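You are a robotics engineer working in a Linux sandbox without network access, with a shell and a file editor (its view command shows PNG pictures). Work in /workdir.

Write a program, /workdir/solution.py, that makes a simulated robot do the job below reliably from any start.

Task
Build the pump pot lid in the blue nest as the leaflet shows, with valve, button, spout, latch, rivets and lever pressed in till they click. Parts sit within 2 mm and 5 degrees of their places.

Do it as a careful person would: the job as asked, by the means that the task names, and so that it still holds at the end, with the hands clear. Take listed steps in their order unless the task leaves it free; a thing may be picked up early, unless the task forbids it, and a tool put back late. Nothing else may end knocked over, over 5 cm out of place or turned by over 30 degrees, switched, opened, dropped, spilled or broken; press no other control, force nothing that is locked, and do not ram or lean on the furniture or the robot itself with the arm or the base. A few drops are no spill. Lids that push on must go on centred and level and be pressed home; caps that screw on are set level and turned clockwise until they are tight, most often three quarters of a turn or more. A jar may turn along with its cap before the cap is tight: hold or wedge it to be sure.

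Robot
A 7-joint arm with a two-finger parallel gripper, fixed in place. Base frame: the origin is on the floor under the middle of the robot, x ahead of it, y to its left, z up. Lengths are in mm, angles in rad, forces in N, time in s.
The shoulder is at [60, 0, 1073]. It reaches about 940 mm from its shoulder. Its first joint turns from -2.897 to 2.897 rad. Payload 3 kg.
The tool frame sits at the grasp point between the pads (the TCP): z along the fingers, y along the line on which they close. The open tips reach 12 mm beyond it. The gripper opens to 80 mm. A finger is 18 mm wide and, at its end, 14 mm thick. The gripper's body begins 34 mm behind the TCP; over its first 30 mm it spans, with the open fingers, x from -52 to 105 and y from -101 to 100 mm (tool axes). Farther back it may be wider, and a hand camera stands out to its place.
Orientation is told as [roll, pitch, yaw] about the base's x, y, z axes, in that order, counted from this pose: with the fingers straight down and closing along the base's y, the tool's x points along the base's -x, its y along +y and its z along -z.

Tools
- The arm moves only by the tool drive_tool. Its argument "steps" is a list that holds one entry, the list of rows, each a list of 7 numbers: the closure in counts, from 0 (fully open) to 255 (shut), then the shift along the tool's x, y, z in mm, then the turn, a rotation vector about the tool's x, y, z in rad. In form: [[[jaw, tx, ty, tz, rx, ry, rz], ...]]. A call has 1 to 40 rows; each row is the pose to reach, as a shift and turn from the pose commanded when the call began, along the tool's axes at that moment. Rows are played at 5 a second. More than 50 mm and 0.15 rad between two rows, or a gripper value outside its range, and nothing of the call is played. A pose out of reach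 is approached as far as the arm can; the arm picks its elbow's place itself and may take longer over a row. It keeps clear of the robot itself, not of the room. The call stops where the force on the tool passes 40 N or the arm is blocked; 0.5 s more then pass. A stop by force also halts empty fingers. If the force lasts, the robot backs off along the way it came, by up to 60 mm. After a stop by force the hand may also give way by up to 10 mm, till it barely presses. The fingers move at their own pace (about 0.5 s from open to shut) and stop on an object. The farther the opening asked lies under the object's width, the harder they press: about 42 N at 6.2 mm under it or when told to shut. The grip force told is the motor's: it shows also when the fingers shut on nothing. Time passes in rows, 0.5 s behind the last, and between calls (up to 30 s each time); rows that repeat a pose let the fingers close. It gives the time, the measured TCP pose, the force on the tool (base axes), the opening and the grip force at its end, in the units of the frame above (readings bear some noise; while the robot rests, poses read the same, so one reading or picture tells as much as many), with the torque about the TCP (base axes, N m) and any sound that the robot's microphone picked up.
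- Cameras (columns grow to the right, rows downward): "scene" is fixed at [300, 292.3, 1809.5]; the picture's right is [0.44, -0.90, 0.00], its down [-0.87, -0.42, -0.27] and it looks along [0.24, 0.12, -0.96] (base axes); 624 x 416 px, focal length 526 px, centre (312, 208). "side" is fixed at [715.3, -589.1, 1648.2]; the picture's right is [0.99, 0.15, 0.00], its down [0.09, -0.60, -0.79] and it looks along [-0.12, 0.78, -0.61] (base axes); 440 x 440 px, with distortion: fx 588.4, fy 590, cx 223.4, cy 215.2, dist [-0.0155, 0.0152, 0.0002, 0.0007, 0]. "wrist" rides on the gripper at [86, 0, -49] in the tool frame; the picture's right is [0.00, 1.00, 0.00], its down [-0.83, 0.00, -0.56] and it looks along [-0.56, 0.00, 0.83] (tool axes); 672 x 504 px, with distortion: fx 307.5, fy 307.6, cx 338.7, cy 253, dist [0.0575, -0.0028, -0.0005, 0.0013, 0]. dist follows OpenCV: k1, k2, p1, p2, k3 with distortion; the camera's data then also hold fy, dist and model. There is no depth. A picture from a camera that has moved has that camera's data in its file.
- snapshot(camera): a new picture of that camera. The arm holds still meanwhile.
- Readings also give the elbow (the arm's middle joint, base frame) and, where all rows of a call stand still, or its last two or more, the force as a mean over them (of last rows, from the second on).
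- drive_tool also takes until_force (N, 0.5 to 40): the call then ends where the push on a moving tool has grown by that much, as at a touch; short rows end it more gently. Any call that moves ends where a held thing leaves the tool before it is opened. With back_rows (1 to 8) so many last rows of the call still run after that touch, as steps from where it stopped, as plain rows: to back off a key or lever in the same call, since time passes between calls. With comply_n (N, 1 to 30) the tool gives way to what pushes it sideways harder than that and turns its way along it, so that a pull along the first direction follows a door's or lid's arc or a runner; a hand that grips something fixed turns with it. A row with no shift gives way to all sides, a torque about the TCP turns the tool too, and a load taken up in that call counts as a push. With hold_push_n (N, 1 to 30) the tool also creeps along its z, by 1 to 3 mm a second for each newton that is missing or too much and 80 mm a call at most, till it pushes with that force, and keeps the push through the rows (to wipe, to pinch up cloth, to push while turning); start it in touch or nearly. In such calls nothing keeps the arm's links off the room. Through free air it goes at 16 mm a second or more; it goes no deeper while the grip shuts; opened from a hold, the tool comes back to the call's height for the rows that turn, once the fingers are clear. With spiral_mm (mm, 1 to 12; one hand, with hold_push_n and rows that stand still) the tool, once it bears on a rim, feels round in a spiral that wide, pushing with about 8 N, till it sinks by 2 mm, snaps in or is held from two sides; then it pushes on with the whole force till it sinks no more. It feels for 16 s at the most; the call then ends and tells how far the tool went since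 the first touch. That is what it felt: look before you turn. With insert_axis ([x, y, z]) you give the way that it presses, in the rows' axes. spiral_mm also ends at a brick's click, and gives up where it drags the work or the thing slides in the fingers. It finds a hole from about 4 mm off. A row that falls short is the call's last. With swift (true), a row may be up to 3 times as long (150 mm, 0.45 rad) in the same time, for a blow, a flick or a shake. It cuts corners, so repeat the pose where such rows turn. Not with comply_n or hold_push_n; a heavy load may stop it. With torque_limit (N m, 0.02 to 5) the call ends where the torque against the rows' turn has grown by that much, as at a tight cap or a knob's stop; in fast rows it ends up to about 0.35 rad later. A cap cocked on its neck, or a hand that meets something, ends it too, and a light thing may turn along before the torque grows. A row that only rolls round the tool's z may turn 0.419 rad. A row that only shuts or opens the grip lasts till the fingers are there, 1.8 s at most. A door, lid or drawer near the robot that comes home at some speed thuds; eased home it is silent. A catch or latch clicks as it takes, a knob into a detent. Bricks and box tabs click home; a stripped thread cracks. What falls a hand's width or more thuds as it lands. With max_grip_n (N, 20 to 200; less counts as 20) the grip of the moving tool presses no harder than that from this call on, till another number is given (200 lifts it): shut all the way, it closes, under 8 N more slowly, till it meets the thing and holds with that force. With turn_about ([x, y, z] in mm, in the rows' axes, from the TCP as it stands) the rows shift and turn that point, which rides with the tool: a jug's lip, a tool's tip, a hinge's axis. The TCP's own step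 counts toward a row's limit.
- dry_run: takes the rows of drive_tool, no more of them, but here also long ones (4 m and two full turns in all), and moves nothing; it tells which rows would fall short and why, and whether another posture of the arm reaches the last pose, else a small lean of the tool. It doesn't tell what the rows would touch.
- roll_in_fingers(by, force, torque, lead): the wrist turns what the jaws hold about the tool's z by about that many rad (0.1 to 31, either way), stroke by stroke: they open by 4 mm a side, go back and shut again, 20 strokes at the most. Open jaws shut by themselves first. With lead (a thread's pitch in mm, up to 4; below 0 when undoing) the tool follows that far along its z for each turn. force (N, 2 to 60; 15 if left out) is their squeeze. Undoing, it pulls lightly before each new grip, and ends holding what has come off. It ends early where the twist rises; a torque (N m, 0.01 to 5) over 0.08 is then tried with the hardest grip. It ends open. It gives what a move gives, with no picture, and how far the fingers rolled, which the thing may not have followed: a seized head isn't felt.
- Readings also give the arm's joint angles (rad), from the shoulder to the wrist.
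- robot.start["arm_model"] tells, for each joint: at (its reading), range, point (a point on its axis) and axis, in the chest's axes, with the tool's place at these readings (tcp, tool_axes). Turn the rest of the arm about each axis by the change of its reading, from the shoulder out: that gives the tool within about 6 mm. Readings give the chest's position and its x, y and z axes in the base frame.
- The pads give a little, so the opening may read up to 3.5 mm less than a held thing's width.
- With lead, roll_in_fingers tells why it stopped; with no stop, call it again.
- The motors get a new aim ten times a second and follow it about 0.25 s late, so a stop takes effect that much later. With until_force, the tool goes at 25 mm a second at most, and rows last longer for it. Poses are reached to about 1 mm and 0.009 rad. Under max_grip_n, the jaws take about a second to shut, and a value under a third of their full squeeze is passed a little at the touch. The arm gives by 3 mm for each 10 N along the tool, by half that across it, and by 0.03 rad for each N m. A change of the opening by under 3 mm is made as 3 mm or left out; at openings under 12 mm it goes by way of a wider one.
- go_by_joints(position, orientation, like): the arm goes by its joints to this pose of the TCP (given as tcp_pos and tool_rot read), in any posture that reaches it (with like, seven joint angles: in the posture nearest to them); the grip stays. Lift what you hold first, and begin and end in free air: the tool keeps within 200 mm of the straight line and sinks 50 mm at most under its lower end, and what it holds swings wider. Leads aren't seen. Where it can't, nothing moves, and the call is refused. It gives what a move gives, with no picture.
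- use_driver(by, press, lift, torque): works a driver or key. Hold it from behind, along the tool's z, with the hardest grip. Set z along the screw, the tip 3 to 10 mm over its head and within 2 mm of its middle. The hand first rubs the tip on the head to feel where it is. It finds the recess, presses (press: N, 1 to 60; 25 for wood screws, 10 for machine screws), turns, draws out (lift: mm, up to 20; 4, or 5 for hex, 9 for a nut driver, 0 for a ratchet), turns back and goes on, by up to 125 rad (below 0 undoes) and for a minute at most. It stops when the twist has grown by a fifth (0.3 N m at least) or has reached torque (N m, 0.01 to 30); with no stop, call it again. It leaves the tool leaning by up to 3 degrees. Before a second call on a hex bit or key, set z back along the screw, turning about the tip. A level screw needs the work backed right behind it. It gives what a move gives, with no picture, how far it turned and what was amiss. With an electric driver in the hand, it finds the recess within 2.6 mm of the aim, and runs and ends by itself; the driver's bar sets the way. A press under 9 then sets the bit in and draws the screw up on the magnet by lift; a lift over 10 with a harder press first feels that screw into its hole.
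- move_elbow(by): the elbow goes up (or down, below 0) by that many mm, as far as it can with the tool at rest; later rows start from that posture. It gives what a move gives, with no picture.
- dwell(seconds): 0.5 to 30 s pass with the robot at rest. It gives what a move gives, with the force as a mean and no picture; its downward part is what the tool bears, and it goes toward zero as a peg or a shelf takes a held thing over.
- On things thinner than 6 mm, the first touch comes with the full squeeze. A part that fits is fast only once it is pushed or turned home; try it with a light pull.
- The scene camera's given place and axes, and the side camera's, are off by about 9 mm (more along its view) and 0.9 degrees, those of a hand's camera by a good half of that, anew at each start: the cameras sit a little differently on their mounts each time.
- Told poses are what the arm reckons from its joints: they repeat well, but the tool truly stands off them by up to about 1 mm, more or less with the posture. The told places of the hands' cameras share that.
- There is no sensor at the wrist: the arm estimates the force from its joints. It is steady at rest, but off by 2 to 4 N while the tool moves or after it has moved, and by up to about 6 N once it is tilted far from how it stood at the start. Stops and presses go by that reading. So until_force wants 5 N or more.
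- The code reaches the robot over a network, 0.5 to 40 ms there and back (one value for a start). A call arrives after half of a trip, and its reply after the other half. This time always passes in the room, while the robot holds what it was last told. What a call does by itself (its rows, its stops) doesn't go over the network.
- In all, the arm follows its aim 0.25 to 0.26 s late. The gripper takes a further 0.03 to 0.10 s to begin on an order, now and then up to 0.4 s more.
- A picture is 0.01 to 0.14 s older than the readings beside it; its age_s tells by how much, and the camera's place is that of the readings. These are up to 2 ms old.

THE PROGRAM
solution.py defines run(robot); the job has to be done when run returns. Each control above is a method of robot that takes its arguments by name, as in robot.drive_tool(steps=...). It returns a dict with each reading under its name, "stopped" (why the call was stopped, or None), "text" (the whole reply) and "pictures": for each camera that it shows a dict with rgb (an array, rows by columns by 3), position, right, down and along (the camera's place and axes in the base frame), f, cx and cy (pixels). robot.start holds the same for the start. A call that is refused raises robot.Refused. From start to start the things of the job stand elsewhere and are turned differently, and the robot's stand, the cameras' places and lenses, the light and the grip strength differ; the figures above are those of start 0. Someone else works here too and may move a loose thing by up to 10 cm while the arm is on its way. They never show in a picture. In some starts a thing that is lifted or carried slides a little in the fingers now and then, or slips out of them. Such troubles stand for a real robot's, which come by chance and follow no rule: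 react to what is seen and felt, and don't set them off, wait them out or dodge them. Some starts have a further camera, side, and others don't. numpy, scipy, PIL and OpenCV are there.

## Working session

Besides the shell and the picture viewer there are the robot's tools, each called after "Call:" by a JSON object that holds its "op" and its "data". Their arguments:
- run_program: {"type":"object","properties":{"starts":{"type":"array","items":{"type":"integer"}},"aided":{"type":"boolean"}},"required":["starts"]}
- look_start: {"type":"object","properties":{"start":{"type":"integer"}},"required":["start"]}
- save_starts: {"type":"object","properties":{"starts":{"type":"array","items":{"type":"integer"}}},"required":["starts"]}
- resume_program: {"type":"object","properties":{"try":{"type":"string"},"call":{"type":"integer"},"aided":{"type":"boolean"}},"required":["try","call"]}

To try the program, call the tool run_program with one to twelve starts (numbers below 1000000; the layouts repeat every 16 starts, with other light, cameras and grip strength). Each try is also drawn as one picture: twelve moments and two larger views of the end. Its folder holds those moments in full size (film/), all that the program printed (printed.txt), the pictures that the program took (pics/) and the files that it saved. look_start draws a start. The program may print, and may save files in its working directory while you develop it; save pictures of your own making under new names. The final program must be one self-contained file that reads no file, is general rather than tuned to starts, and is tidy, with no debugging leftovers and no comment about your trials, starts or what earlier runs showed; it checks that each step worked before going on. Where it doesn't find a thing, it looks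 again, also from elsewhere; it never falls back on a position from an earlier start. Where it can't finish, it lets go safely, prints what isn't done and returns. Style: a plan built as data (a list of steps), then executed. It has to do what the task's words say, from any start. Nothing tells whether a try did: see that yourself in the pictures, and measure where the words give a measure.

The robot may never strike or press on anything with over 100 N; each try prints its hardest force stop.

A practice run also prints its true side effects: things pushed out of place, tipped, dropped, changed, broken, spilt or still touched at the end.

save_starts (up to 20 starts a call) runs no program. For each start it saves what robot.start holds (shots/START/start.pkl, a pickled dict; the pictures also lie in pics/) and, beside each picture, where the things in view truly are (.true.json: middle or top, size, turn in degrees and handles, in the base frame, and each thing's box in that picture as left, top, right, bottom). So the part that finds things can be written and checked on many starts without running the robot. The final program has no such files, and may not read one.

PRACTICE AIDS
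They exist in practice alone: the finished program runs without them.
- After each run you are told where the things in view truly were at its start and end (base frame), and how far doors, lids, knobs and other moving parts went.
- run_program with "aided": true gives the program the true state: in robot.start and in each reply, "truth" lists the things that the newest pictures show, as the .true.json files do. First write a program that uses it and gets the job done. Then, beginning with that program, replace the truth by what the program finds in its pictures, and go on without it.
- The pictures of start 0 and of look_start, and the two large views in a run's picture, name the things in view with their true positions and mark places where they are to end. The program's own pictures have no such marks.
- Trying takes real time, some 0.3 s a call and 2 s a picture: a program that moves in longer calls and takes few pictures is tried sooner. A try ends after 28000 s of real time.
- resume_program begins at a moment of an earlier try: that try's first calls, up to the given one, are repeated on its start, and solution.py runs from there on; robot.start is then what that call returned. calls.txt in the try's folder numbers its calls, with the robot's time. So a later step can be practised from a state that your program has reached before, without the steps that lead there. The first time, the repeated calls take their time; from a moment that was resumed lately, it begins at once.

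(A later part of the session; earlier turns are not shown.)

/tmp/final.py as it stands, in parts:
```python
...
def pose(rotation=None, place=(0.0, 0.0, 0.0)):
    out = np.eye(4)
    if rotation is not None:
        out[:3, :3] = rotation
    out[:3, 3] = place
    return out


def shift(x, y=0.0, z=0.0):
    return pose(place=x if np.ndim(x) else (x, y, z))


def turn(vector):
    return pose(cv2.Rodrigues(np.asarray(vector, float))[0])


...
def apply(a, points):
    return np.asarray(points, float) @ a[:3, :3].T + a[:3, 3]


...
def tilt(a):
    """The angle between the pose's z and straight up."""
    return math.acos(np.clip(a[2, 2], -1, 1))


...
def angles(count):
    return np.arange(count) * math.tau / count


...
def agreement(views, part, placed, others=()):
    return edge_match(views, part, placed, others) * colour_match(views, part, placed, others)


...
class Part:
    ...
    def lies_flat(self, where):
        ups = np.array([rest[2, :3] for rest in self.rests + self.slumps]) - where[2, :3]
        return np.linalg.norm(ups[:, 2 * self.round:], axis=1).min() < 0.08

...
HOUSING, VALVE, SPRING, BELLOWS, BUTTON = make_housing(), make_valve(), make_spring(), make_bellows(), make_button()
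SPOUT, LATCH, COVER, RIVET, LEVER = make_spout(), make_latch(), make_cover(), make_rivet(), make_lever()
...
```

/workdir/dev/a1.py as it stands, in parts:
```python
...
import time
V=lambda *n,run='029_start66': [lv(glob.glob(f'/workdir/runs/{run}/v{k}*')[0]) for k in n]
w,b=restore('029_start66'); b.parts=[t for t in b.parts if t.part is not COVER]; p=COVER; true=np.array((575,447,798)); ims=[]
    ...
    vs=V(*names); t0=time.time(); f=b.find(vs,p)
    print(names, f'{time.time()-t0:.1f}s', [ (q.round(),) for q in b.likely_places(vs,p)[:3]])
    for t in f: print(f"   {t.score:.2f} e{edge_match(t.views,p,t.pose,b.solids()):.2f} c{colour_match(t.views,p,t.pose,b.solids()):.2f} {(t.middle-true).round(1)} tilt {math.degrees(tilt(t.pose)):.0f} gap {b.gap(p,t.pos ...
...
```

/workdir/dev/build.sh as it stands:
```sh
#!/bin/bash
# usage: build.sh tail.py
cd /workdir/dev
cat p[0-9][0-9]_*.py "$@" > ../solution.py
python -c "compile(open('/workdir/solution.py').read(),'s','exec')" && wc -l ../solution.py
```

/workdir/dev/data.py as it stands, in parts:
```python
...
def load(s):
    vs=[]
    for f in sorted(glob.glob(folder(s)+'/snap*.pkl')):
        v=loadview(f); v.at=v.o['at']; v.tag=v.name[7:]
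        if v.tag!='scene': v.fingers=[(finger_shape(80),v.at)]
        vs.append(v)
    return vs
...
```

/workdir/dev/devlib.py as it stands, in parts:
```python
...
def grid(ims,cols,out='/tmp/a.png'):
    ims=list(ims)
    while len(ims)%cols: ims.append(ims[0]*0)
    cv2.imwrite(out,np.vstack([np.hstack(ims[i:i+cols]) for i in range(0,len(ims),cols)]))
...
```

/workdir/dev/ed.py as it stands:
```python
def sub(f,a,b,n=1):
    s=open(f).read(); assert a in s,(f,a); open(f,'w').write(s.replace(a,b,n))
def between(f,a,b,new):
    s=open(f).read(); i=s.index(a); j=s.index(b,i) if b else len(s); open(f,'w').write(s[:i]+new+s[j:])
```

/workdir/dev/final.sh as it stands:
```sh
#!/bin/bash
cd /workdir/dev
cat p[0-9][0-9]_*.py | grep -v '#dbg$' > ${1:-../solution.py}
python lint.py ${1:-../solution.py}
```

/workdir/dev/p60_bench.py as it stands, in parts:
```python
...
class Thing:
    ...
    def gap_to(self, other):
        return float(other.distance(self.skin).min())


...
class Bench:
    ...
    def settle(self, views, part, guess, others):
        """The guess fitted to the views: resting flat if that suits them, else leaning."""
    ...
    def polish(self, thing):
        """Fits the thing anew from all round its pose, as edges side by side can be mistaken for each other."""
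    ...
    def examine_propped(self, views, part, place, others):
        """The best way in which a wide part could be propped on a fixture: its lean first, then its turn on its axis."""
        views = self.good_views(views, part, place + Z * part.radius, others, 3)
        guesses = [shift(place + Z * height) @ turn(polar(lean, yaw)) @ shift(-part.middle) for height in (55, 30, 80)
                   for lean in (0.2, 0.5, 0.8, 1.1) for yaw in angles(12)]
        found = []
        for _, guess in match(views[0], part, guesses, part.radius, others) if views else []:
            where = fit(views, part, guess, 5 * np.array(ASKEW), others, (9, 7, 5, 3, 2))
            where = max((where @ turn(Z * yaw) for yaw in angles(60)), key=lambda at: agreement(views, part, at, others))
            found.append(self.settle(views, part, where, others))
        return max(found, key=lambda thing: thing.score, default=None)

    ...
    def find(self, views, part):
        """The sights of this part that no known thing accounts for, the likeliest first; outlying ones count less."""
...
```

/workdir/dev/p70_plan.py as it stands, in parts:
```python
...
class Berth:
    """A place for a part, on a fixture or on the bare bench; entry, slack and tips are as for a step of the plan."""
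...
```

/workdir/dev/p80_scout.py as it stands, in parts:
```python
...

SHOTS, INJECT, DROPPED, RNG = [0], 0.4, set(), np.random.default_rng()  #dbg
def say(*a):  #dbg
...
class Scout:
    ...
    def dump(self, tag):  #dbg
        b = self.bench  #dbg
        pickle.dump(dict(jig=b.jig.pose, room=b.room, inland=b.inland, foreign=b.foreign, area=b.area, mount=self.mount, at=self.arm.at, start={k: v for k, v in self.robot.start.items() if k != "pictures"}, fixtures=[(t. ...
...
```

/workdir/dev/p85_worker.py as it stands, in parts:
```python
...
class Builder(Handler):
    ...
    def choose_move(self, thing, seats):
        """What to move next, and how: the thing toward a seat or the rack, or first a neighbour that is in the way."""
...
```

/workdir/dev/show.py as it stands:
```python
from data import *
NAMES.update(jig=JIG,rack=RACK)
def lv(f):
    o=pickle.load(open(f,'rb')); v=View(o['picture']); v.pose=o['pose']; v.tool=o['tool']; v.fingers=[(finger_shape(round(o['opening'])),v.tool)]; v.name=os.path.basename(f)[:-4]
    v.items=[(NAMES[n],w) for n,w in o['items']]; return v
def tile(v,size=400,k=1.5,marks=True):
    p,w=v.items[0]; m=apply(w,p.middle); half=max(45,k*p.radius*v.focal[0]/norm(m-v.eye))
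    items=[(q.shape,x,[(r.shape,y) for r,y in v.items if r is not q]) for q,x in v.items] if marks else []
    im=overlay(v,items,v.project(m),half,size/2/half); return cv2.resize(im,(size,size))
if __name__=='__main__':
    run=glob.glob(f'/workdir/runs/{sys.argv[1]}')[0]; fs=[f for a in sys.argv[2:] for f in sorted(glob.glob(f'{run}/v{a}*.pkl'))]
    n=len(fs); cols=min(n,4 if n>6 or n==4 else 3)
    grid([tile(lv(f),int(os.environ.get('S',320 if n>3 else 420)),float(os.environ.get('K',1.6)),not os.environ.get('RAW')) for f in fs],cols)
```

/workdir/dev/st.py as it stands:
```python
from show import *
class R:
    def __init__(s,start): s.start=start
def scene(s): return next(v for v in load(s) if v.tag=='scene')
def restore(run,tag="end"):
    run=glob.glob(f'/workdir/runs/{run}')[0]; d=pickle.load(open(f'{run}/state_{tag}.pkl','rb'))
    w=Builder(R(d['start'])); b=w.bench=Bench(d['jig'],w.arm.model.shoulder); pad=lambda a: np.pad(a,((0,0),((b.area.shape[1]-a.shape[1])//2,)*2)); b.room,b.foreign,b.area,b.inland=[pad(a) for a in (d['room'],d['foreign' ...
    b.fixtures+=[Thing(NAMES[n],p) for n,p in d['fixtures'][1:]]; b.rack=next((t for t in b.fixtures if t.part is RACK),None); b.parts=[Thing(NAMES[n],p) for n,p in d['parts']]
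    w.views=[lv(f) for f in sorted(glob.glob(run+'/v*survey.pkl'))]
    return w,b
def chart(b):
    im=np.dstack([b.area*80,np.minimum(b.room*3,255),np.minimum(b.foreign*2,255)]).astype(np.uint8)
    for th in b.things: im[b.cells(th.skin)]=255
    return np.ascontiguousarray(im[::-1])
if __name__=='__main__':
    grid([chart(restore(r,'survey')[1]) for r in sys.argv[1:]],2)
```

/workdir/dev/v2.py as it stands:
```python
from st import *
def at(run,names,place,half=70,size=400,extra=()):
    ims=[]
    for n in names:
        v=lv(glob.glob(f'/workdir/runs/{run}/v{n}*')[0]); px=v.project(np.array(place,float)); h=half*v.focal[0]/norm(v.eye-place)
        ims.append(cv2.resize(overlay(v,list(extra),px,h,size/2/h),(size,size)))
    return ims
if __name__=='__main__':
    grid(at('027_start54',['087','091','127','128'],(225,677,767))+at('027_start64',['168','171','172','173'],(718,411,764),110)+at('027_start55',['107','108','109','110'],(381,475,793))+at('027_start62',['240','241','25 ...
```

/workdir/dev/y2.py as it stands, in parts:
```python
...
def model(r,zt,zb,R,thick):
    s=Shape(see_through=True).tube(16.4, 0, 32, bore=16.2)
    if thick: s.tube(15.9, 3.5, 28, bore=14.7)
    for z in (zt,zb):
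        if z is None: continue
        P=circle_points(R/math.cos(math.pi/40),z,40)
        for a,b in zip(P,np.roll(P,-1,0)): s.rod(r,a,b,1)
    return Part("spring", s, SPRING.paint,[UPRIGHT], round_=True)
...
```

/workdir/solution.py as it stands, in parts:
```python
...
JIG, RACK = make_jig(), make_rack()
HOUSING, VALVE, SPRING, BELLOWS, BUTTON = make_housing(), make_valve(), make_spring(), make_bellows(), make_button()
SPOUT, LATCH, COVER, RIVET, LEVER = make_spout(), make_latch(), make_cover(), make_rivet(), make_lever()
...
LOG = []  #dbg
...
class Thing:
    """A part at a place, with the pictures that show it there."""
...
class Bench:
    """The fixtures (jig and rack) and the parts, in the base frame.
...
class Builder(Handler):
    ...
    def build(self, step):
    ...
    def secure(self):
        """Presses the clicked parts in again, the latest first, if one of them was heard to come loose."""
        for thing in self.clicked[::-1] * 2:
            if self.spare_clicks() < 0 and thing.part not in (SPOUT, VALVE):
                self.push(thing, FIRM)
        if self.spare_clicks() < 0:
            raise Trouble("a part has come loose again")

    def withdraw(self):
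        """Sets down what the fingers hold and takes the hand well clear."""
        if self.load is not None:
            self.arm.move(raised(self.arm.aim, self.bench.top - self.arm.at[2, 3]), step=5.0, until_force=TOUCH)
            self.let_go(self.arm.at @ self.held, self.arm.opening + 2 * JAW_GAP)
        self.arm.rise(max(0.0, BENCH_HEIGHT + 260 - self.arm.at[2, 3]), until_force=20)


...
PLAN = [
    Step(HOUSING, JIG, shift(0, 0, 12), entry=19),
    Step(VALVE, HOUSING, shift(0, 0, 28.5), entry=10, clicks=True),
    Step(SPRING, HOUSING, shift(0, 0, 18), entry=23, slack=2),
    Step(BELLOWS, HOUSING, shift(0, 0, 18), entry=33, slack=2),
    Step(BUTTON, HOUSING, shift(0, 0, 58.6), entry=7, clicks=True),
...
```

View /tmp/a.png

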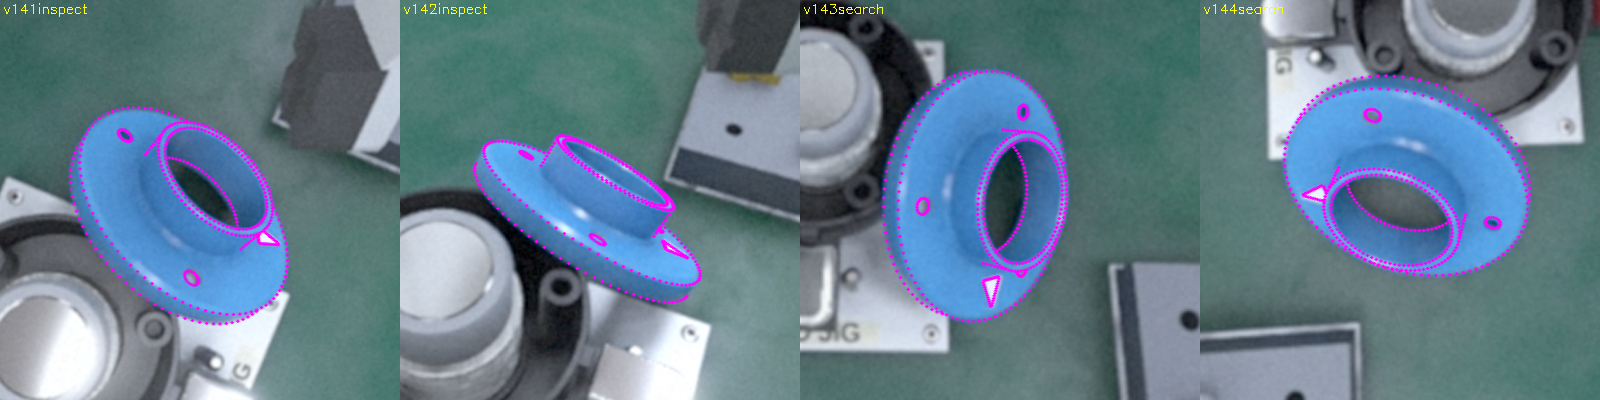

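```bash
cd /workdir/dev; export OMP_NUM_THREADS=1; cat y5.py | head -20; cat > a2.py <<'E'
from v2 import *
import time
V=lambda *n,run='029_start66': [lv(glob.glob(f'/workdir/runs/{run}/v{k}*')[0]) for k in n]
w,b=restore('029_start66'); b.parts=[t for t in b.parts if t.part is not COVER]; p=COVER
t=b.find(V('141','142'),p)[0]; t0=time.time(); b.polish(t); print(time.time()-t0, t.middle, tilt(t.pose)); b.parts.append(t)
base=next(x for x in b.fixtures if x.part is HOUSING); seat=Berth(base.pose@shift(0,0,50.8),base,24)
def lean(m,wh): T=wh@m.tool; return round(math.degrees(math.acos(min(1,-T[2,2])))*np.sign(T[2,0]))
pose0=t.pose
for a in angles(8):
    c=base.pose[:3,3]; t.pose=shift(c)@turn(Z*a)@shift(-c)@pose0
    if min(t.gap_to(f) for f in b.fixtures)<-3: print(round(a,1),'overlap'); continue
    t0=time.time(); r=w.choose_move(t,[seat])
    print(round(a,1), f'{time.time()-t0:.1f}s', r and (r[0].part.name, round(r[1].cost,2), r[1].berth is seat, lean(r[1],r[1].source), lean(r[1],r[1].target)))
E
python a2.py
```

```text
from st import *
def desc(m): return m and (round(float(m.cost),2),round(float(m.hold.width),1),[int(round(math.degrees(math.acos(min(1,-(x@m.tool)[2,2])))*np.sign((x@m.tool)[2,0]))) for x in (m.source,m.target)],round(float(m.short),1),m.berth.base and m.berth.base.part.name,round(float(m.target[2,2]),2))
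if __name__=='__main__':
    for p,g in GRIPS.items():
        for c,*_ in g:
            first = unit(np.cross(c, Y if abs(c[2]) > 0.9 else np.cross(c, Z))); assert abs(first@c)<1e-6 and abs(norm(first)-1)<1e-6
    for run,part in (('028_start54',LATCH),('027_start55',VALVE)):
        w,b=restore(run); th=next(t for t in b.parts if t.part is part); h=next(t for t in b.fixtures if t.part is HOUSING)
        st=next(s for s in PLAN if s.part is part); seat=Berth(h.pose@st.seat,h,st.entry,st.slack,st.tips); t=time.time()
        r=w.choose_move(th,[seat]); print(run,r and (r[0].part.name,desc(r[1])),time.time()-t); t=time.time()
        s=Planner(b,w.arm,th).best_shove(); print('shove',s and ((s[1]-s[0])[:3,3].round(),s[2],s[0][2,2]),time.time()-t)
6.515544891357422 [575.38189789 447.17468674 798.50253954] 0.7383170595151032
0.0 1.7s ('cover', np.float64(0.62), True, -28, 15)
0.8 0.6s ('cover', np.float64(0.9), True, -23, 20)
1.6 2.0s ('cover', np.float64(2.59), True, 6, 45)
2.4 2.8s ('cover', np.float64(1.41), False, 10, 45)
3.1 2.9s ('cover', np.float64(3.81), True, 6, 45)
3.9 0.6s ('cover', np.float64(0.94), True, -23, 20)
4.7 overlap
5.5 overlap
```

```bash
cd /workdir/dev; export OMP_NUM_THREADS=1; sed -i 's/SHOTS, INJECT, DROPPED, RNG = \[0\], 0.4,/SHOTS, INJECT, DROPPED, RNG = [0], 0.0,/' p80_scout.py; cat > mktail.py <<'E'
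import sys,pickle,zlib,base64,glob,numpy as np
run,first=sys.argv[1],int(sys.argv[2])
d=pickle.load(open(glob.glob(f'/workdir/runs/{run}')[0]+'/state_end.pkl','rb'))
for k in ('room','inland','foreign'): d[k]=np.minimum(d[k],255).round().astype(np.uint8)
d.pop('start')
blob=base64.b64encode(zlib.compress(pickle.dumps(d))).decode()
open('tail_r.py','w').write(f'''

def run(robot):
    import base64, zlib
    d = pickle.loads(zlib.decompress(base64.b64decode("{blob}")))
    N = {{p.name: p for p in (JIG, RACK, HOUSING, VALVE, SPRING, BELLOWS, BUTTON, SPOUT, LATCH, COVER, RIVET, LEVER)}}
    w = Builder(robot); b = w.bench = Bench(d["jig"], w.arm.model.shoulder); w.mount = d["mount"]; b.area = d["area"]
    b.room, b.inland, b.foreign = [d[k].astype(np.float32) for k in ("room", "inland", "foreign")]
    b.fixtures += [Thing(N[n], p) for n, p in d["fixtures"][1:]]; b.rack = next(t for t in b.fixtures if t.part is RACK)
    b.parts = [Thing(N[n], p) for n, p in d["parts"]]
    w.clicked = [t for t in b.fixtures if any(s.part is t.part and s.clicks for s in PLAN)]; w.arm.clicks = len(w.clicked)
    try:
        for step in PLAN[{first}:{first}+{int(sys.argv[3])}]:
            w.build(step); w.secure()
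        print("built")
    except Trouble as t:
        print("Stopped", t)
    finally:
        w.dump("end"); open("log.txt", "w").write("\\n".join(" ".join(map(str, row)) for row in LOG))
    w.withdraw()
''')
E
python mktail.py 029_start66 7 2; ./build.sh tail_r.py; ls -la ../solution.py
```

```text
2548 ../solution.py
-rw-r--r-- 1 agent agent 166904 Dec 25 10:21 ../solution.py
```

Call:
{"op": "resume_program", "data": {"try": "029_start66", "call": 1030, "aided": true}}

```text
start 66: the program ran to its end; ended at 1444 s after 85 calls; force stops 0; side effects: none; picture: runs/030_start66/film.png
truly, at the start (base frame, mm): black lid housing middle [376.0, 789.0, 779.0], turned 79.0 degrees; large steel spring middle [331.0, 533.0, 766.0], turned -112.0 degrees; white pump bellows middle [302.0, 635.0, 770.0], turned 33.0 degrees; blue lid cover middle [763.0, 396.0, 764.0], turned -29.0 degrees; green air valve middle [599.0, 352.0, 781.0], turned -45.0 degrees; grey pump button middle [684.0, 477.0, 764.0], turned 61.0 degrees; chrome spout middle [541.0, 435.0, 769.0], turned -75.0 degrees; red thumb latch middle [540.0, 528.0, 767.0], turned -166.0 degrees; white push rivet middle [775.0, 246.0, 756.0], turned -180.0 degrees; white push rivet middle [636.0, 381.0, 756.0], turned 6.0 degrees; white push rivet middle [357.0, 457.0, 756.0], turned 62.0 degrees; yellow lock lever middle [630.0, 320.0, 783.0], turned -45.0 degrees
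truly, at the end (base frame, mm): black lid housing middle [532.0, 518.0, 791.0], turned -44.0 degrees; large steel spring middle [542.0, 527.0, 796.0], turned -116.0 degrees; white pump bellows middle [542.0, 528.0, 800.0], turned 27.0 degrees; blue lid cover middle [542.0, 528.0, 827.0], turned -45.0 degrees; green air valve middle [541.0, 528.0, 792.0], turned -50.0 degrees; grey pump button middle [542.0, 528.0, 828.0], turned 172.0 degrees; chrome spout middle [490.0, 475.0, 794.0], turned -45.0 degrees; red thumb latch middle [585.0, 573.0, 809.0], turned -44.0 degrees; white push rivet middle [599.0, 296.0, 778.0], turned -100.0 degrees; white push rivet middle [628.0, 268.0, 778.0], turned 99.0 degrees; white push rivet middle [582.0, 539.0, 822.0], turned -144.0 degrees; yellow lock lever middle [630.0, 320.0, 783.0], turned -45.0 degrees; leaflet middle [779.0, 714.0, 883.0], turned -51.0 degrees
built
```

```bash
cd /workdir/dev; sed -i 's/SHOTS, INJECT, DROPPED, RNG = \[0\], 0.0,/SHOTS, INJECT, DROPPED, RNG = [0], 0.3,/' p80_scout.py; ./final.sh /tmp/final.py; ./build.sh; cat ../runs/030_start66/say.txt | head -20
```

```text
2461 lines
1293 121 """The best way in which a wide part could be propped on a f
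1300 121 where = max((where @ turn(Z * yaw) for yaw in angles(60)), k
2528 ../solution.py
inspect cover 0 [(0.02, 1), (0.05, 25), (0.64, 72)] err [0.4 0.4 0.7]
inspect cover 2 [(0.64, 1), (0.14, 36), (0.64, 1)] err [0.2 0.5 .10]
 move cover 0.63 w 58.80 lean -28 15 short 0.00 HOUSING
 hover 4 0.70 [-.12 -.11 0.5]
 grip 58.50 58.80 [0.4 -.00 .10]
 route [(195, 23), (210, 35), (220, 36), (230, 32), (238, 23), (240, 25), (244, 72), (242, 105), (238, 110), (232, 111)]
 load 5 0.70 [-.14 .07 .13] [-.00 -.01 .01] err [0.5 0.3 .00]
 base 0.77 [-0.4 0.3 .06 -.00 .00 -.00]
 near [-0.2 0.8] [-0.4 0.6]
 down [-.12 1.7 4.0] [-1.3 1.5 7.7] []
 SEATED cover 6 0.71 base 0.49 [.01 0.6 .09] tilt 0.40 yaw 0.91 err [1.1 0.7 0.5]
inspect rivet 8 [(0.75, 0)] err [0.8 0.5 0.4]
 move rivet 0.55 w 13 lean 0 0 short 0.00 COVER
 hover 10 0.80 [.06 .06 .01]
 grip 11.50 13 [-.11 -.12 0.2]
 route [(108, 50), (138, 50), (168, 50), (192, 50), (215, 34), (238, 76), (255, 97), (255, 97)]
 load 11 0.73 [0.2 .09 -.02] [.00 .02 -.00] err [0.5 0.2 0.4]
 base 0.70 [-0.2 0.4 .11 -.00 .00 .00]
 near [0.3 .09] [0.9 -0.9]
 down [0.6 -.10 0.8] [-0.7 -0.6 5.4] []
```

```bash
cd /workdir/dev; python - <<'E'
from ed import *
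sub('p60_bench.py','''"""The best way in which a wide part could be propped on a fixture: its lean first, then its turn on its axis."""''','''"""The best way in which a wide part could be propped on a fixture: its lean first, then its spin."""''')
sub('p60_bench.py','''            where = max((where @ turn(Z * yaw) for yaw in angles(60)), key=lambda at: agreement(views, part, at, others))
            found.append(self.settle(views, part, where, others))
''','''            if not part.lies_flat(where):
                spins = [where @ turn(Z * yaw) for yaw in angles(60)]
                where = max(spins, key=lambda spun: agreement(views, part, spun, others))
                found.append(self.settle(views, part, where, others))
''')
E
./final.sh /tmp/final.py; ./build.sh; export OMP_NUM_THREADS=1; python a1.py | head -4
```

```text
2463 lines
2530 ../solution.py
('141', '142') 16.0s [(array([593., 444., 750.]),), (array([533., 413., 750.]),), (array([639., 494., 750.]),)]
   0.70 e0.72 c0.97 [0.4 0.1 0.4] tilt 42 gap -0.3 y [0.65 0.68 0.35]
('143', '144') 11.6s [(array([596., 452., 750.]),), (array([543., 409., 750.]),), (array([628., 512., 750.]),)]
   0.75 e0.77 c0.98 [0.3 0.4 0.3] tilt 43 gap -0.1 y [0.65 0.67 0.35]
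```

Call:
{"op": "run_program", "data": {"starts": [74,75,76,77,78,79], "aided": true}}

```text
start 74: the program ran to its end; ended at 1840 s after 1125 calls; force stops 0; side effects: none; picture: runs/031_start74/film.png
truly, at the start (base frame, mm): black lid housing middle [352.0, 730.0, 779.0], turned 44.0 degrees; large steel spring middle [144.0, 706.0, 766.0], turned -78.0 degrees; white pump bellows middle [311.0, 608.0, 770.0], turned -117.0 degrees; blue lid cover middle [597.0, 480.0, 764.0], turned -58.0 degrees; green air valve middle [564.0, 388.0, 781.0], turned -45.0 degrees; grey pump button middle [604.0, 630.0, 764.0], turned 144.0 degrees; chrome spout middle [714.0, 377.0, 761.0], turned -54.0 degrees; red thumb latch middle [672.0, 562.0, 757.0], turned -91.0 degrees; white push rivet middle [455.0, 624.0, 756.0], turned -1.0 degrees; white push rivet middle [449.0, 336.0, 756.0], turned -171.0 degrees; white push rivet middle [679.0, 622.0, 756.0], turned -174.0 degrees; yellow lock lever middle [594.0, 356.0, 783.0], turned -45.0 degrees
truly, at the end (base frame, mm): black lid housing middle [497.0, 553.0, 791.0], turned -45.0 degrees; large steel spring middle [507.0, 562.0, 796.0], turned -64.0 degrees; white pump bellows middle [256.0, 659.0, 770.0], turned -73.0 degrees; blue lid cover middle [610.0, 471.0, 764.0], turned -58.0 degrees; green air valve middle [506.0, 562.0, 792.0], turned -31.0 degrees; grey pump button middle [227.0, 715.0, 764.0], turned 104.0 degrees; chrome spout middle [652.0, 267.0, 774.0], turned -44.0 degrees; red thumb latch middle [628.0, 319.0, 784.0], turned 135.0 degrees; white push rivet middle [536.0, 360.0, 778.0], turned 144.0 degrees; white push rivet middle [592.0, 303.0, 778.0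], turned -110.0 degrees; white push rivet middle [565.0, 331.0, 778.0], turned -101.0 degrees; yellow lock lever middle [594.0, 356.0, 783.0], turned -45.0 degrees; blue plug middle [29.0, 910.0, 757.0], turned -136.0 degrees; yellow plug middle [-3.0, 878.0, 757.0], turned -136.0 degrees; white plug middle [60.0, 942.0, 757.0], turned -136.0 degrees
Trying again, as the cover slipped out.
Trying again, as the spout slipped out.
Trying again, as the rivet slipped out.
Trying again, as the spring slipped out.
Trying again, as the bellows slipped out.
Trying again, as the bellows doesn't go in.
Trying again, as the bellows doesn't go in.
Trying again, as the bellows doesn't go in.
Trying again, as the bellows doesn't go in.
Trying again, as the bellows doesn't go in.
Trying again, as the bellows doesn't go in.
Trying again, as the bellows doesn't go in.
Trying again, as the bellows doesn't go in.
Trying again, as the bellows doesn't go in.
Trying again, as the bellows doesn't go in.
Trying again, as the bellows doesn't go in.
Stopped, as the bellows won't go in. Not done: bellows, button, latch, spout, cover, rivet, rivet, rivet, lever.

start 75: the program ran to its end; ended at 1088 s after 832 calls; force stops 0; side effects: none; picture: runs/031_start75/film.png
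truly, at the start (base frame, mm): black lid housing middle [153.0, 774.0, 779.0], turned -15.0 degrees; large steel spring middle [368.0, 737.0, 766.0], turned -105.0 degrees; white pump bellows middle [278.0, 630.0, 770.0], turned -28.0 degrees; blue lid cover middle [693.0, 404.0, 764.0], turned -73.0 degrees; green air valve middle [493.0, 388.0, 781.0], turned -45.0 degrees; grey pump button middle [311.0, 458.0, 764.0], turned 105.0 degrees; chrome spout middle [543.0, 442.0, 761.0], turned 76.0 degrees; red thumb latch middle [549.0, 553.0, 757.0], turned -3.0 degrees; white push rivet middle [593.0, 362.0, 756.0], turned 98.0 degrees; white push rivet middle [450.0, 270.0, 756.0], turned -88.0 degrees; white push rivet middle [507.0, 517.0, 756.0], turned -171.0 degrees; yellow lock lever middle [524.0, 356.0, 783.0], turned -45.0 degrees
truly, at the end (base frame, mm): black lid housing middle [425.0, 553.0, 791.0], turned -45.0 degrees; large steel spring middle [436.0, 563.0, 796.0], turned -72.0 degrees; white pump bellows middle [435.0, 563.0, 800.0], turned -34.0 degrees; blue lid cover middle [435.0, 563.0, 827.0], turned -45.0 degrees; green air valve middle [435.0, 563.0, 792.0], turned -31.0 degrees; grey pump button middle [435.0, 563.0, 828.0], turned 117.0 degrees; chrome spout middle [383.0, 511.0, 794.0], turned -45.0 degrees; red thumb latch middle [479.0, 607.0, 809.0], turned -45.0 degrees; white push rivet middle [424.0, 522.0, 822.0], turned 9.0 degrees; white push rivet middle [405.0, 593.0, 822.0], turned -90.0 degrees; white push rivet middle [476.0, 574.0, 822.0], turned 138.0 degrees; yellow lock lever middle [459.0, 528.0, 827.0], turned -46.0 degrees; leaflet middle [673.0, 776.0, 883.0], turned -39.0 degrees
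Trying again, as the spout isn't where it was.
Trying again, as the rivet slipped out.
Trying again, as the button slipped out.
Trying again, as the latch slipped out.
The lid is built.

start 76: the program ran to its end; ended at 1377 s after 1051 calls; force stops 0; side effects: none; picture: runs/031_start76/film.png
truly, at the start (base frame, mm): black lid housing middle [485.0, 678.0, 779.0], turned 102.0 degrees; large steel spring middle [416.0, 461.0, 766.0], turned 70.0 degrees; white pump bellows middle [191.0, 650.0, 770.0], turned 174.0 degrees; blue lid cover middle [717.0, 483.0, 764.0], turned 66.0 degrees; green air valve middle [600.0, 352.0, 781.0], turned -45.0 degrees; grey pump button middle [316.0, 544.0, 764.0], turned -119.0 degrees; chrome spout middle [482.0, 335.0, 761.0], turned 112.0 degrees; red thumb latch middle [813.0, 337.0, 757.0], turned -61.0 degrees; white push rivet middle [501.0, 398.0, 756.0], turned -135.0 degrees; white push rivet middle [573.0, 429.0, 756.0], turned -78.0 degrees; white push rivet middle [631.0, 375.0, 756.0], turned -156.0 degrees; yellow lock lever middle [630.0, 320.0, 783.0], turned -45.0 degrees
truly, at the end (base frame, mm): black lid housing middle [532.0, 518.0, 791.0], turned -44.0 degrees; large steel spring middle [541.0, 528.0, 796.0], turned 106.0 degrees; white pump bellows middle [540.0, 528.0, 800.0], turned -138.0 degrees; blue lid cover middle [541.0, 528.0, 827.0], turned -44.0 degrees; green air valve middle [541.0, 528.0, 792.0], turned 10.0 degrees; grey pump button middle [540.0, 528.0, 828.0], turned -127.0 degrees; chrome spout middle [490.0, 475.0, 794.0], turned -44.0 degrees; red thumb latch middle [584.0, 573.0, 809.0], turned -44.0 degrees; white push rivet middle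 [531.0, 487.0, 822.0], turned 2.0 degrees; white push rivet middle [581.0, 539.0, 822.0], turned -108.0 degrees; white push rivet middle [511.0, 557.0, 822.0], turned -111.0 degrees; yellow lock lever middle [566.0, 494.0, 827.0], turned -44.0 degrees; leaflet middle [755.0, 745.0, 883.0], turned -46.0 degrees
Trying again, as the spout slipped out.
Trying again, as the latch slipped out.
Trying again, as the rivet slipped out.
Trying again, as the rivet slipped out.
Trying again, as the valve slipped out.
Trying again, as the bellows slipped out.
Trying again, as the button slipped out.
Trying again, as the spout slipped out.
The lid is built.

start 77: the program ran to its end; ended at 1887 s after 1411 calls; force stops 0; side effects: none; picture: runs/031_start77/film.png
truly, at the start (base frame, mm): black lid housing middle [765.0, 230.0, 779.0], turned -95.0 degrees; large steel spring middle [510.0, -26.0, 766.0], turned 106.0 degrees; white pump bellows middle [574.0, 218.0, 770.0], turned 155.0 degrees; blue lid cover middle [741.0, -84.0, 764.0], turned 149.0 degrees; green air valve middle [623.0, -75.0, 781.0], turned -90.0 degrees; grey pump button middle [823.0, 86.0, 764.0], turned 66.0 degrees; chrome spout middle [701.0, 89.0, 771.0], turned 82.0 degrees; red thumb latch middle [649.0, -303.0, 757.0], turned -7.0 degrees; white push rivet middle [551.0, -120.0, 756.0], turned 94.0 degrees; white push rivet middle [675.0, -249.0, 756.0], turned -10.0 degrees; white push rivet middle [838.0, -42.0, 756.0], turned 85.0 degrees; yellow lock lever middle [622.0, -119.0, 783.0], turned -90.0 degrees
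truly, at the end (base frame, mm): black lid housing middle [692.0, 90.0, 791.0], turned -89.0 degrees; large steel spring middle [706.0, 90.0, 796.0], turned 99.0 degrees; white pump bellows middle [706.0, 90.0, 800.0], turned 146.0 degrees; blue lid cover middle [706.0, 90.0, 827.0], turned -89.0 degrees; green air valve middle [706.0, 90.0, 792.0], turned -70.0 degrees; grey pump button middle [706.0, 90.0, 828.0], turned 26.0 degrees; chrome spout middle [632.0, 89.0, 794.0], turned -89.0 degrees; red thumb latch middle [769.0, 91.0, 809.0], turned -89.0 degrees; white push rivet middle [705.0, 132.0, 822.0], turned -163.0 degrees; white push rivet middle [743.0, 70.0, 822.0], turned -148.0 degrees; white push rivet middle [670.0, 69.0, 822.0], turned -38.0 degrees; yellow lock lever middle [700.0, 48.0, 827.0], turned -88.0 degrees; leaflet middle [999.0, 99.0, 883.0], turned -97.0 degrees
Trying again, as the latch doesn't go in.
Trying again, as the rivet slipped out.
Trying again, as the rivet slipped out.
Trying again, as the housing slipped out.
Trying again, as the spring isn't where it was.
Trying again, as the button slipped out.
Trying again, as the latch slipped out.
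Trying again, as the latch slipped out.
Trying again, as the cover slipped out.
The lid is built.

start 78: the program ran to its end; ended at 1401 s after 814 calls; force stops 1, the hardest at 40 N; side effects: none; picture: runs/031_start78/film.png
truly, at the start (base frame, mm): black lid housing middle [206.0, 796.0, 779.0], turned -167.0 degrees; large steel spring middle [400.0, 436.0, 766.0], turned 35.0 degrees; white pump bellows middle [532.0, 733.0, 770.0], turned -115.0 degrees; blue lid cover middle [783.0, 481.0, 764.0], turned -44.0 degrees; green air valve middle [529.0, 423.0, 781.0], turned -45.0 degrees; grey pump button middle [370.0, 719.0, 764.0], turned -2.0 degrees; chrome spout middle [672.0, 345.0, 761.0], turned -106.0 degrees; red thumb latch middle [601.0, 573.0, 757.0], turned -87.0 degrees; white push rivet middle [639.0, 395.0, 756.0], turned 75.0 degrees; white push rivet middle [413.0, 599.0, 764.0], turned -127.0 degrees; white push rivet middle [608.0, 667.0, 756.0], turned -143.0 degrees; yellow lock lever middle [559.0, 391.0, 783.0], turned -45.0 degrees
truly, at the end (base frame, mm): black lid housing middle [306.0, 645.0, 786.0], turned -75.0 degrees; large steel spring middle [400.0, 436.0, 766.0], turned 35.0 degrees; white pump bellows middle [242.0, 623.0, 770.0], turned 164.0 degrees; blue lid cover middle [783.0, 481.0, 764.0], turned -44.0 degrees; green air valve middle [529.0, 423.0, 781.0], turned -45.0 degrees; grey pump button middle [369.0, 730.0, 764.0], turned 6.0 degrees; chrome spout middle [618.0, 302.0, 774.0], turned -45.0 degrees; red thumb latch middle [593.0, 354.0, 784.0], turned 135.0 degrees; white push rivet middle [529.0, 366.0, 778.0], turned -83.0 degrees; white push rivet middle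 [557.0, 339.0, 778.0], turned -160.0 degrees; white push rivet middle [501.0, 395.0, 778.0], turned 28.0 degrees; yellow lock lever middle [559.0, 391.0, 783.0], turned -45.0 degrees; leaflet middle [688.0, 814.0, 883.0], turned -48.0 degrees
Trying again, as the rivet slipped out.
Trying again, as the rivet slipped out.
Trying again, as the rivet slipped out.
Trying again, as the housing isn't where it was.
Trying again, as the housing slipped out.
Stopped, as the housing isn't to be found. Not done: housing, valve, spring, bellows, button, latch, spout, cover, rivet, rivet, rivet, lever.

start 79: the program ran to its end; ended at 1712 s after 1191 calls; force stops 0; side effects: none; picture: runs/031_start79/film.png
truly, at the start (base frame, mm): black lid housing middle [120.0, 760.0, 779.0], turned 84.0 degrees; large steel spring middle [391.0, 587.0, 766.0], turned 40.0 degrees; white pump bellows middle [258.0, 547.0, 770.0], turned 137.0 degrees; blue lid cover middle [668.0, 302.0, 764.0], turned 93.0 degrees; green air valve middle [494.0, 317.0, 781.0], turned -45.0 degrees; grey pump button middle [387.0, 334.0, 764.0], turned -121.0 degrees; chrome spout middle [443.0, 244.0, 761.0], turned 136.0 degrees; red thumb latch middle [603.0, 405.0, 757.0], turned 113.0 degrees; white push rivet middle [323.0, 566.0, 756.0], turned -73.0 degrees; white push rivet middle [453.0, 416.0, 759.0], turned -7.0 degrees; white push rivet middle [545.0, 486.0, 756.0], turned -54.0 degrees; yellow lock lever middle [524.0, 285.0, 783.0], turned -45.0 degrees
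truly, at the end (base frame, mm): black lid housing middle [426.0, 482.0, 791.0], turned -45.0 degrees; large steel spring middle [435.0, 491.0, 796.0], turned 15.0 degrees; white pump bellows middle [435.0, 491.0, 800.0], turned 133.0 degrees; blue lid cover middle [320.0, 564.0, 764.0], turned 22.0 degrees; green air valve middle [435.0, 491.0, 792.0], turned -72.0 degrees; grey pump button middle [435.0, 491.0, 828.0], turned -124.0 degrees; chrome spout middle [383.0, 440.0, 794.0], turned -45.0 degrees; red thumb latch middle [480.0, 536.0, 809.0], turned -45.0 degrees; white push rivet middle [465.0, 288.0, 778.0], turned -177.0 degrees; white push rivet middle [522.0, 232.0, 778.0], turned -178.0 degrees; white push rivet middle [494.0, 260.0, 778.0], turned 154.0 degrees; yellow lock lever middle [524.0, 285.0, 783.0], turned -45.0 degrees; leaflet middle [652.0, 699.0, 883.0], turned -30.0 degrees
Trying again, as the latch slipped out.
Trying again, as the rivet isn't where it was.
Trying again, as the rivet slipped out.
Trying again, as the latch slipped out.
Trying again, as the latch slipped out.
Trying again, as the latch doesn't go in.
Trying again, as the spout slipped out.
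Trying again, as the cover slipped out.
Stopped, as the cover isn't to be found. Not done: cover, rivet, rivet, rivet, lever.
```

```bash
cd /workdir/runs; grep -n -A42 "INJECT bellows" 031_start74/say.txt | cut -c1-200 | tail -44; echo ------; grep -n -B6 -A8 "INJECT housing" 031_start78/say.txt | cut -c1-200; echo -----; grep -n -B4 -A6 "INJECT cover" 031_start79/say.txt| cut -c1-200; grep -h -B1 "INJECT \(cover\|housing\)" 031_start7[47]/say.txt | cut -c1-200
```

```text
144:INJECT bellows [-36.3 -14.2 111.8]
145-TROUBLE the bellows slipped out
146-inspect bellows 92 [(0.03, 1), (0.1, 21), (0.69, 221), (0.48, 503)] err [1.5 1.4 -0.9]
147-inspect bellows 94 [(0.69, 0)] err [1.2 1.3 -1.0]
148- move bellows 0.51 w 56 lean 0 0 short 0.00 HOUSING
149- hover 96 0.78 [-0.2 -.11 .13]
150- grip 54.70 56 [0.4 .09 -.14]
151- route [(125, 20), (132, 20), (145, 21), (160, 21), (180, 91), (202, 91), (230, 91)]
152- load 97 0.66 [0.3 -0.5 0.2] [.00 .00 -.00] err [0.9 0.6 -0.3]
153- base 0.80 [0.2 -0.6 .12 .00 -.00 -.00]
154- near [0.6 0.7] [0.2 .05]
155- down [0.7 0.9 32.2] [0.9 -1.5 1.5] ['stopped in row 5: touch']
156- FEEL [0.6 1.8 31.0] [-2.6 -0.8 10.1] ['since the first touch: [-0.3, 1.0, -1.0]']
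157- load 98 0.69 [-0.3 .12 1.2] [-.00 -.01 -.00] err [0.6 -.10 -0.8]
158- base 0.80 [0.5 -1.4 -.08 .00 -.00 -.00]
159- near [0.2 0.5] [-.07 .15]
160- down [0.5 0.2 32.0] [1.0 0.6 0.6] ['stopped in row 5: touch']
161- FEEL [1.3 -0.8 31.2] [-0.3 0.4 8.0] ['since the first touch: [0.7, -1.2, -0.9]']
162-TROUBLE the bellows doesn't go in
163- route [(227, 91), (200, 91), (177, 91), (160, 20), (145, 21), (132, 20), (125, 20)]
164-inspect bellows 99 [(0.67, 2), (0.67, 2), (0.67, 2)] err [0.6 1.0 -0.9]
165- move bellows 0.54 w 56 lean 0 0 short 0.00 HOUSING
166- hover 101 0.78 [0.2 -.02 -.01]
167- grip 54.70 56 [0.4 -0.2 -0.3]
168- route [(125, 20), (132, 20), (145, 21), (160, 21), (180, 91), (202, 91), (230, 91)]
169- load 102 0.65 [0.2 -.11 .08] [.00 -.01 -.00] err [0.7 0.9 -0.9]
170- base 0.78 [0.6 -0.3 -.14 .00 .00 .01]
171- near [0.5 -0.2] [.07 -.07]
172- down [0.7 0.2 31.9] [0.2 .00 0.9] ['stopped in row 5: touch']
173- FEEL [1.7 -1.1 31.6] [-0.5 -.10 6.9] ['since the first touch: [1.2, -1.1, -0.5]']
174- load 103 0.67 [-.07 -.11 0.5] [-.00 -.00 -.00] err [1.5 0.3 -0.2]
175- base 0.80 [0.8 -1.2 -0.2 .00 .00 -.00]
176- near [-0.6 -0.6] [-.12 -.06]
177- down [-0.4 0.6 31.8] [-0.8 0.4 1.1] ['stopped in row 5: touch']
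178- FEEL [0.6 -2.0 31.5] [.00 -0.4 6.6] ['since the first touch: [1.1, -2.1, -0.3]']
179-TROUBLE the bellows doesn't go in
180- route [(227, 91), (202, 91), (180, 91), (160, 20), (145, 21), (132, 20), (125, 20)]
181-inspect bellows 104 [(0.67, 1), (0.68, 1), (0.68, 1)] err [0.7 0.5 -0.9]
182- move bellows 0.54 w 56 lean 0 0 short 0.00 HOUSING
183- hover 106 0.79 [-.06 0.2 -.01]
184- grip 54.70 56 [0.3 .12 0.3]
185- route [(125, 20), (135, 20), (145, 21), (160, 21), (180, 91), (202, 91), (230, 91)]
186- load 107 0.66 [.07 -0.2 .08] [.01 -.00 -.00] err [0.2 0.2 .10]
------
136-inspect housing 84 [(0.0, 0), (0.04, 48), (0.74, 88)] err [-0.5 0.5 -0.2]
137-inspect housing 86 [(0.75, 0)] err [-0.3 0.5 -0.3]
138- move housing 0.13 w 3.00 lean 0 0 short 0.00 JIG
139- hover 88 0.80 [-.09 .02 0.3]
140- grip 2.20 3.00 [-0.6 0.2 0.2]
141- route [(192, 20), (190, 20), (190, 20), (192, 20), (200, 45), (207, 57), (220, 58), (235, 58), (252, 52), (272, 52)]
142:INJECT housing [-144.1 -60.0 86.8]
143-TROUBLE the housing slipped out
144-inspect housing 89 [(0.09, 1), (0.26, 24)] err [-1.1 .00 -6.0]
145-SETBACK the housing isn't to be found
146-CHECK button
147-inspect button 101 [(0.14, 1), (0.78, 10)] err [-0.9 -0.4 0.6]
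148-CHECK bellows
149-inspect bellows 103 [(0.0, 1), (0.11, 24)] err [12.9 1.5 7.9]
150-confirm bellows 0.47
-----
275- move cover 0.05 w 58.80 lean -1 0 short 0.00 HOUSING
276- hover 154 0.80 [-0.8 .15 0.4]
277- grip 58.30 58.80 [-0.3 -0.2 0.5]
278- route [(145, 20), (150, 21), (157, 22), (172, 22), (187, 113), (207, 115), (232, 115)]
279:INJECT cover [-41.1 -13.1 129.3]
280-TROUBLE the cover slipped out
281-inspect cover 155 [(0.01, 0), (0.02, 28)] err [93.7 -72.4 30.2]
282-SETBACK the cover isn't to be found
283-inspect cover 167 [(0.02, 0), (0.05, 20)] err [57.8 -61.4 30.3]
284-SETBACK the cover isn't to be found
285-inspect cover 179 [(0.02, 0), (0.05, 21)] err [57.2 -62.7 30.3]
 route [(232, 28), (245, 27), (255, 20), (257, 20), (260, 20)]
INJECT cover [150.7 15.9 41.4]
--
 route [(262, 21), (245, 20), (225, 46), (207, 46), (187, 47)]
INJECT housing [-30.4 -2.3 75.7]
--
 grip 58.10 58.80 [-0.6 0.6 0.4]
INJECT cover [10.4 -23.9 129.0]
```

```bash
cd /workdir/dev; export OMP_NUM_THREADS=1; sed -n 118,143p ../runs/031_start74/say.txt | cut -c1-180; python -c "
from v2 import *
grid(at('031_start74',['088','089','092','093'],(506,562,795),70)+at('031_start78',['089','090','091','092'],(306,645,786),100)+at('031_start79',['155','156','157','158'],(320,564,764),110),4)"
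```

```text
   pushing 13.08 [0.5 0.3 -1.7] [-5.6 -6.1 21.9] ['heard: snap']
 pressed -0.78
 SEATED valve 76 0.83 base 0.80 [-.06 .06 -.01] tilt 0.30 yaw -0.32 err [.10 0.3 -0.6]
inspect spring 78 [(0.72, 1)] err [1.0 1.3 0.2]
 move spring 0.06 w 33 lean -1 0 short 0.30 HOUSING
 hover 80 0.70 [-.01 -.05 -.10]
 grip 33.30 33 [-.04 -0.5 .14]
 route [(75, 20), (97, 49), (120, 49), (140, 49), (160, 49), (177, 46), (192, 25), (205, 90), (217, 91), (230, 91)]
INJECT spring [-94.8 -15.5 107.3]
TROUBLE the spring slipped out
inspect spring 81 [(0.0, 1), (0.78, 72)] err [0.9 1.1 .10]
inspect spring 83 [(0.78, 0)] err [0.7 1.0 -.10]
 move spring 1.05 w 33 lean 4 5 short 0.00 HOUSING
 hover 85 0.77 [-.15 0.2 .02]
 grip 33.30 33 [-0.4 -.07 -.02]
 route [(285, 28), (285, 89), (265, 90), (230, 90)]
 load 86 0.62 [-0.7 -.03 -.13] [-.01 -.00 -.00] err [0.9 0.6 -0.2]
 base 0.81 [0.2 -0.6 .10 .00 -.00 -.00]
 near [-0.6 -.14] [-0.4 .08]
 down [0.2 0.3 .07] [0.8 -1.6 1.9] []
 SEATED spring 87 0.80 base 0.78 [-1.5 0.3 0.3] tilt 3.07 yaw -0.02 err [-0.2 0.6 -.10]
inspect bellows 89 [(0.91, 0)] err [0.5 1.2 -0.5]
 move bellows 0.51 w 56 lean 0 0 short 0.00 HOUSING
 hover 91 0.88 [0.2 -.03 -.14]
 grip 54.70 56 [.14 -.15 -0.4]
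 route [(122, 20), (132, 20), (142, 21), (160, 21), (177, 92), (202, 91), (230, 92)]
```

View /tmp/a.png

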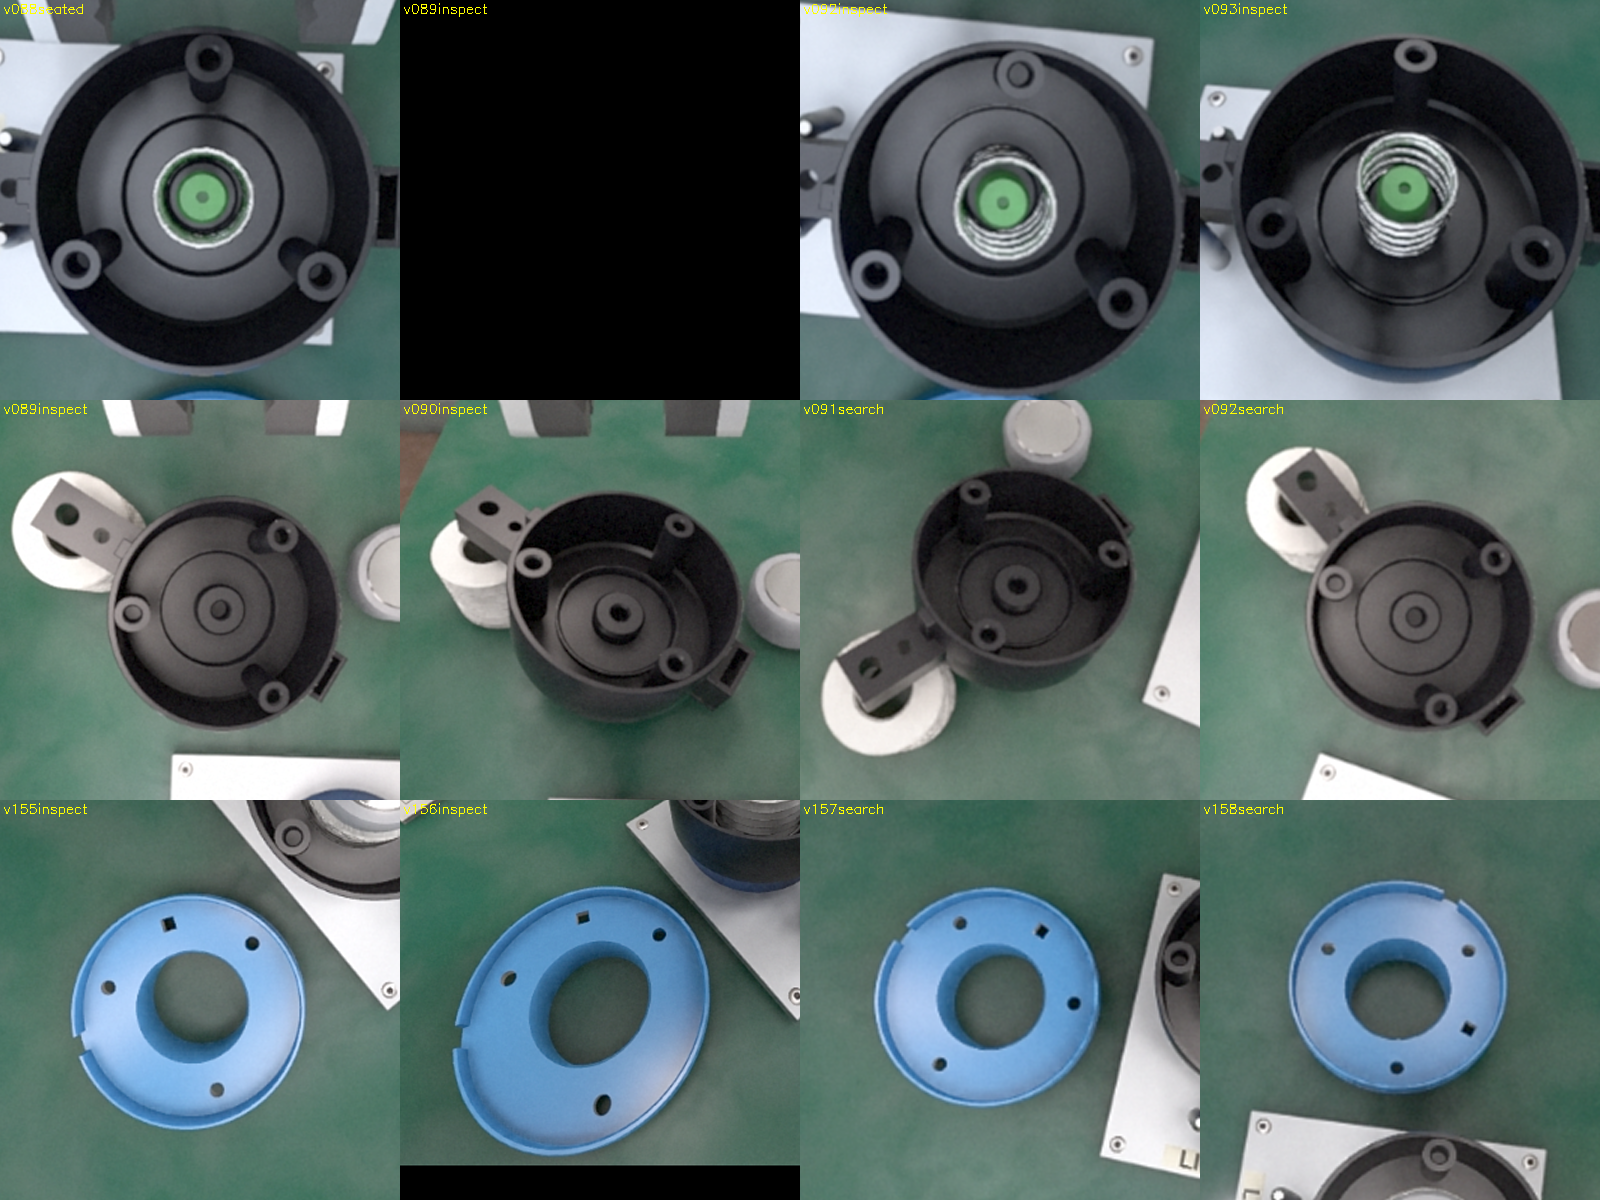

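```bash
cd /workdir/dev; export OMP_NUM_THREADS=1; RAW=1 S=400 python show.py 031_start74 089 090 094 095; python -c "
from v2 import *
for n in ('089','090','094','095'):
    v=lv(glob.glob(f'/workdir/runs/031_start74/v{n}*')[0]); p,w=v.items[0]; print(n,apply(w,p.middle).round(1),w[2,2])"; grep -h "inspect bellows" ../runs/02[5-9]*/say.txt ../runs/031_start7[5-9]/say.txt | awk '{print $4}' | tr -d '[(,' | sort -n | tr '\n' ' '
```

```text
089 [311.5 609.2 769.5] 0.9999883349117654
090 [311.5 609.2 769.5] 0.9999883349117654
094 [266.2 658.3 769. ] 0.9999824610404495
095 [266.2 658.3 769. ] 0.9999824610404495
0.0 0.0 0.0 0.0 0.0 0.0 0.01 0.02 0.03 0.03 0.04 0.06 0.07 0.08 0.1 0.2 0.31 0.38 0.69 0.77 0.78 0.79 0.79 0.79 0.8 0.8 0.81 0.81 0.81 0.81 0.81 0.81 0.81 0.82 0.82 0.83 0.83 0.83 0.83 0.83 0.83 0.83 0.84 0.84 0.84 0.84 0.85 0.85 0.86 0.86 0.86 0.86 0.88 0.88 0.88 0.89 0.89 0.92 0.94 
```

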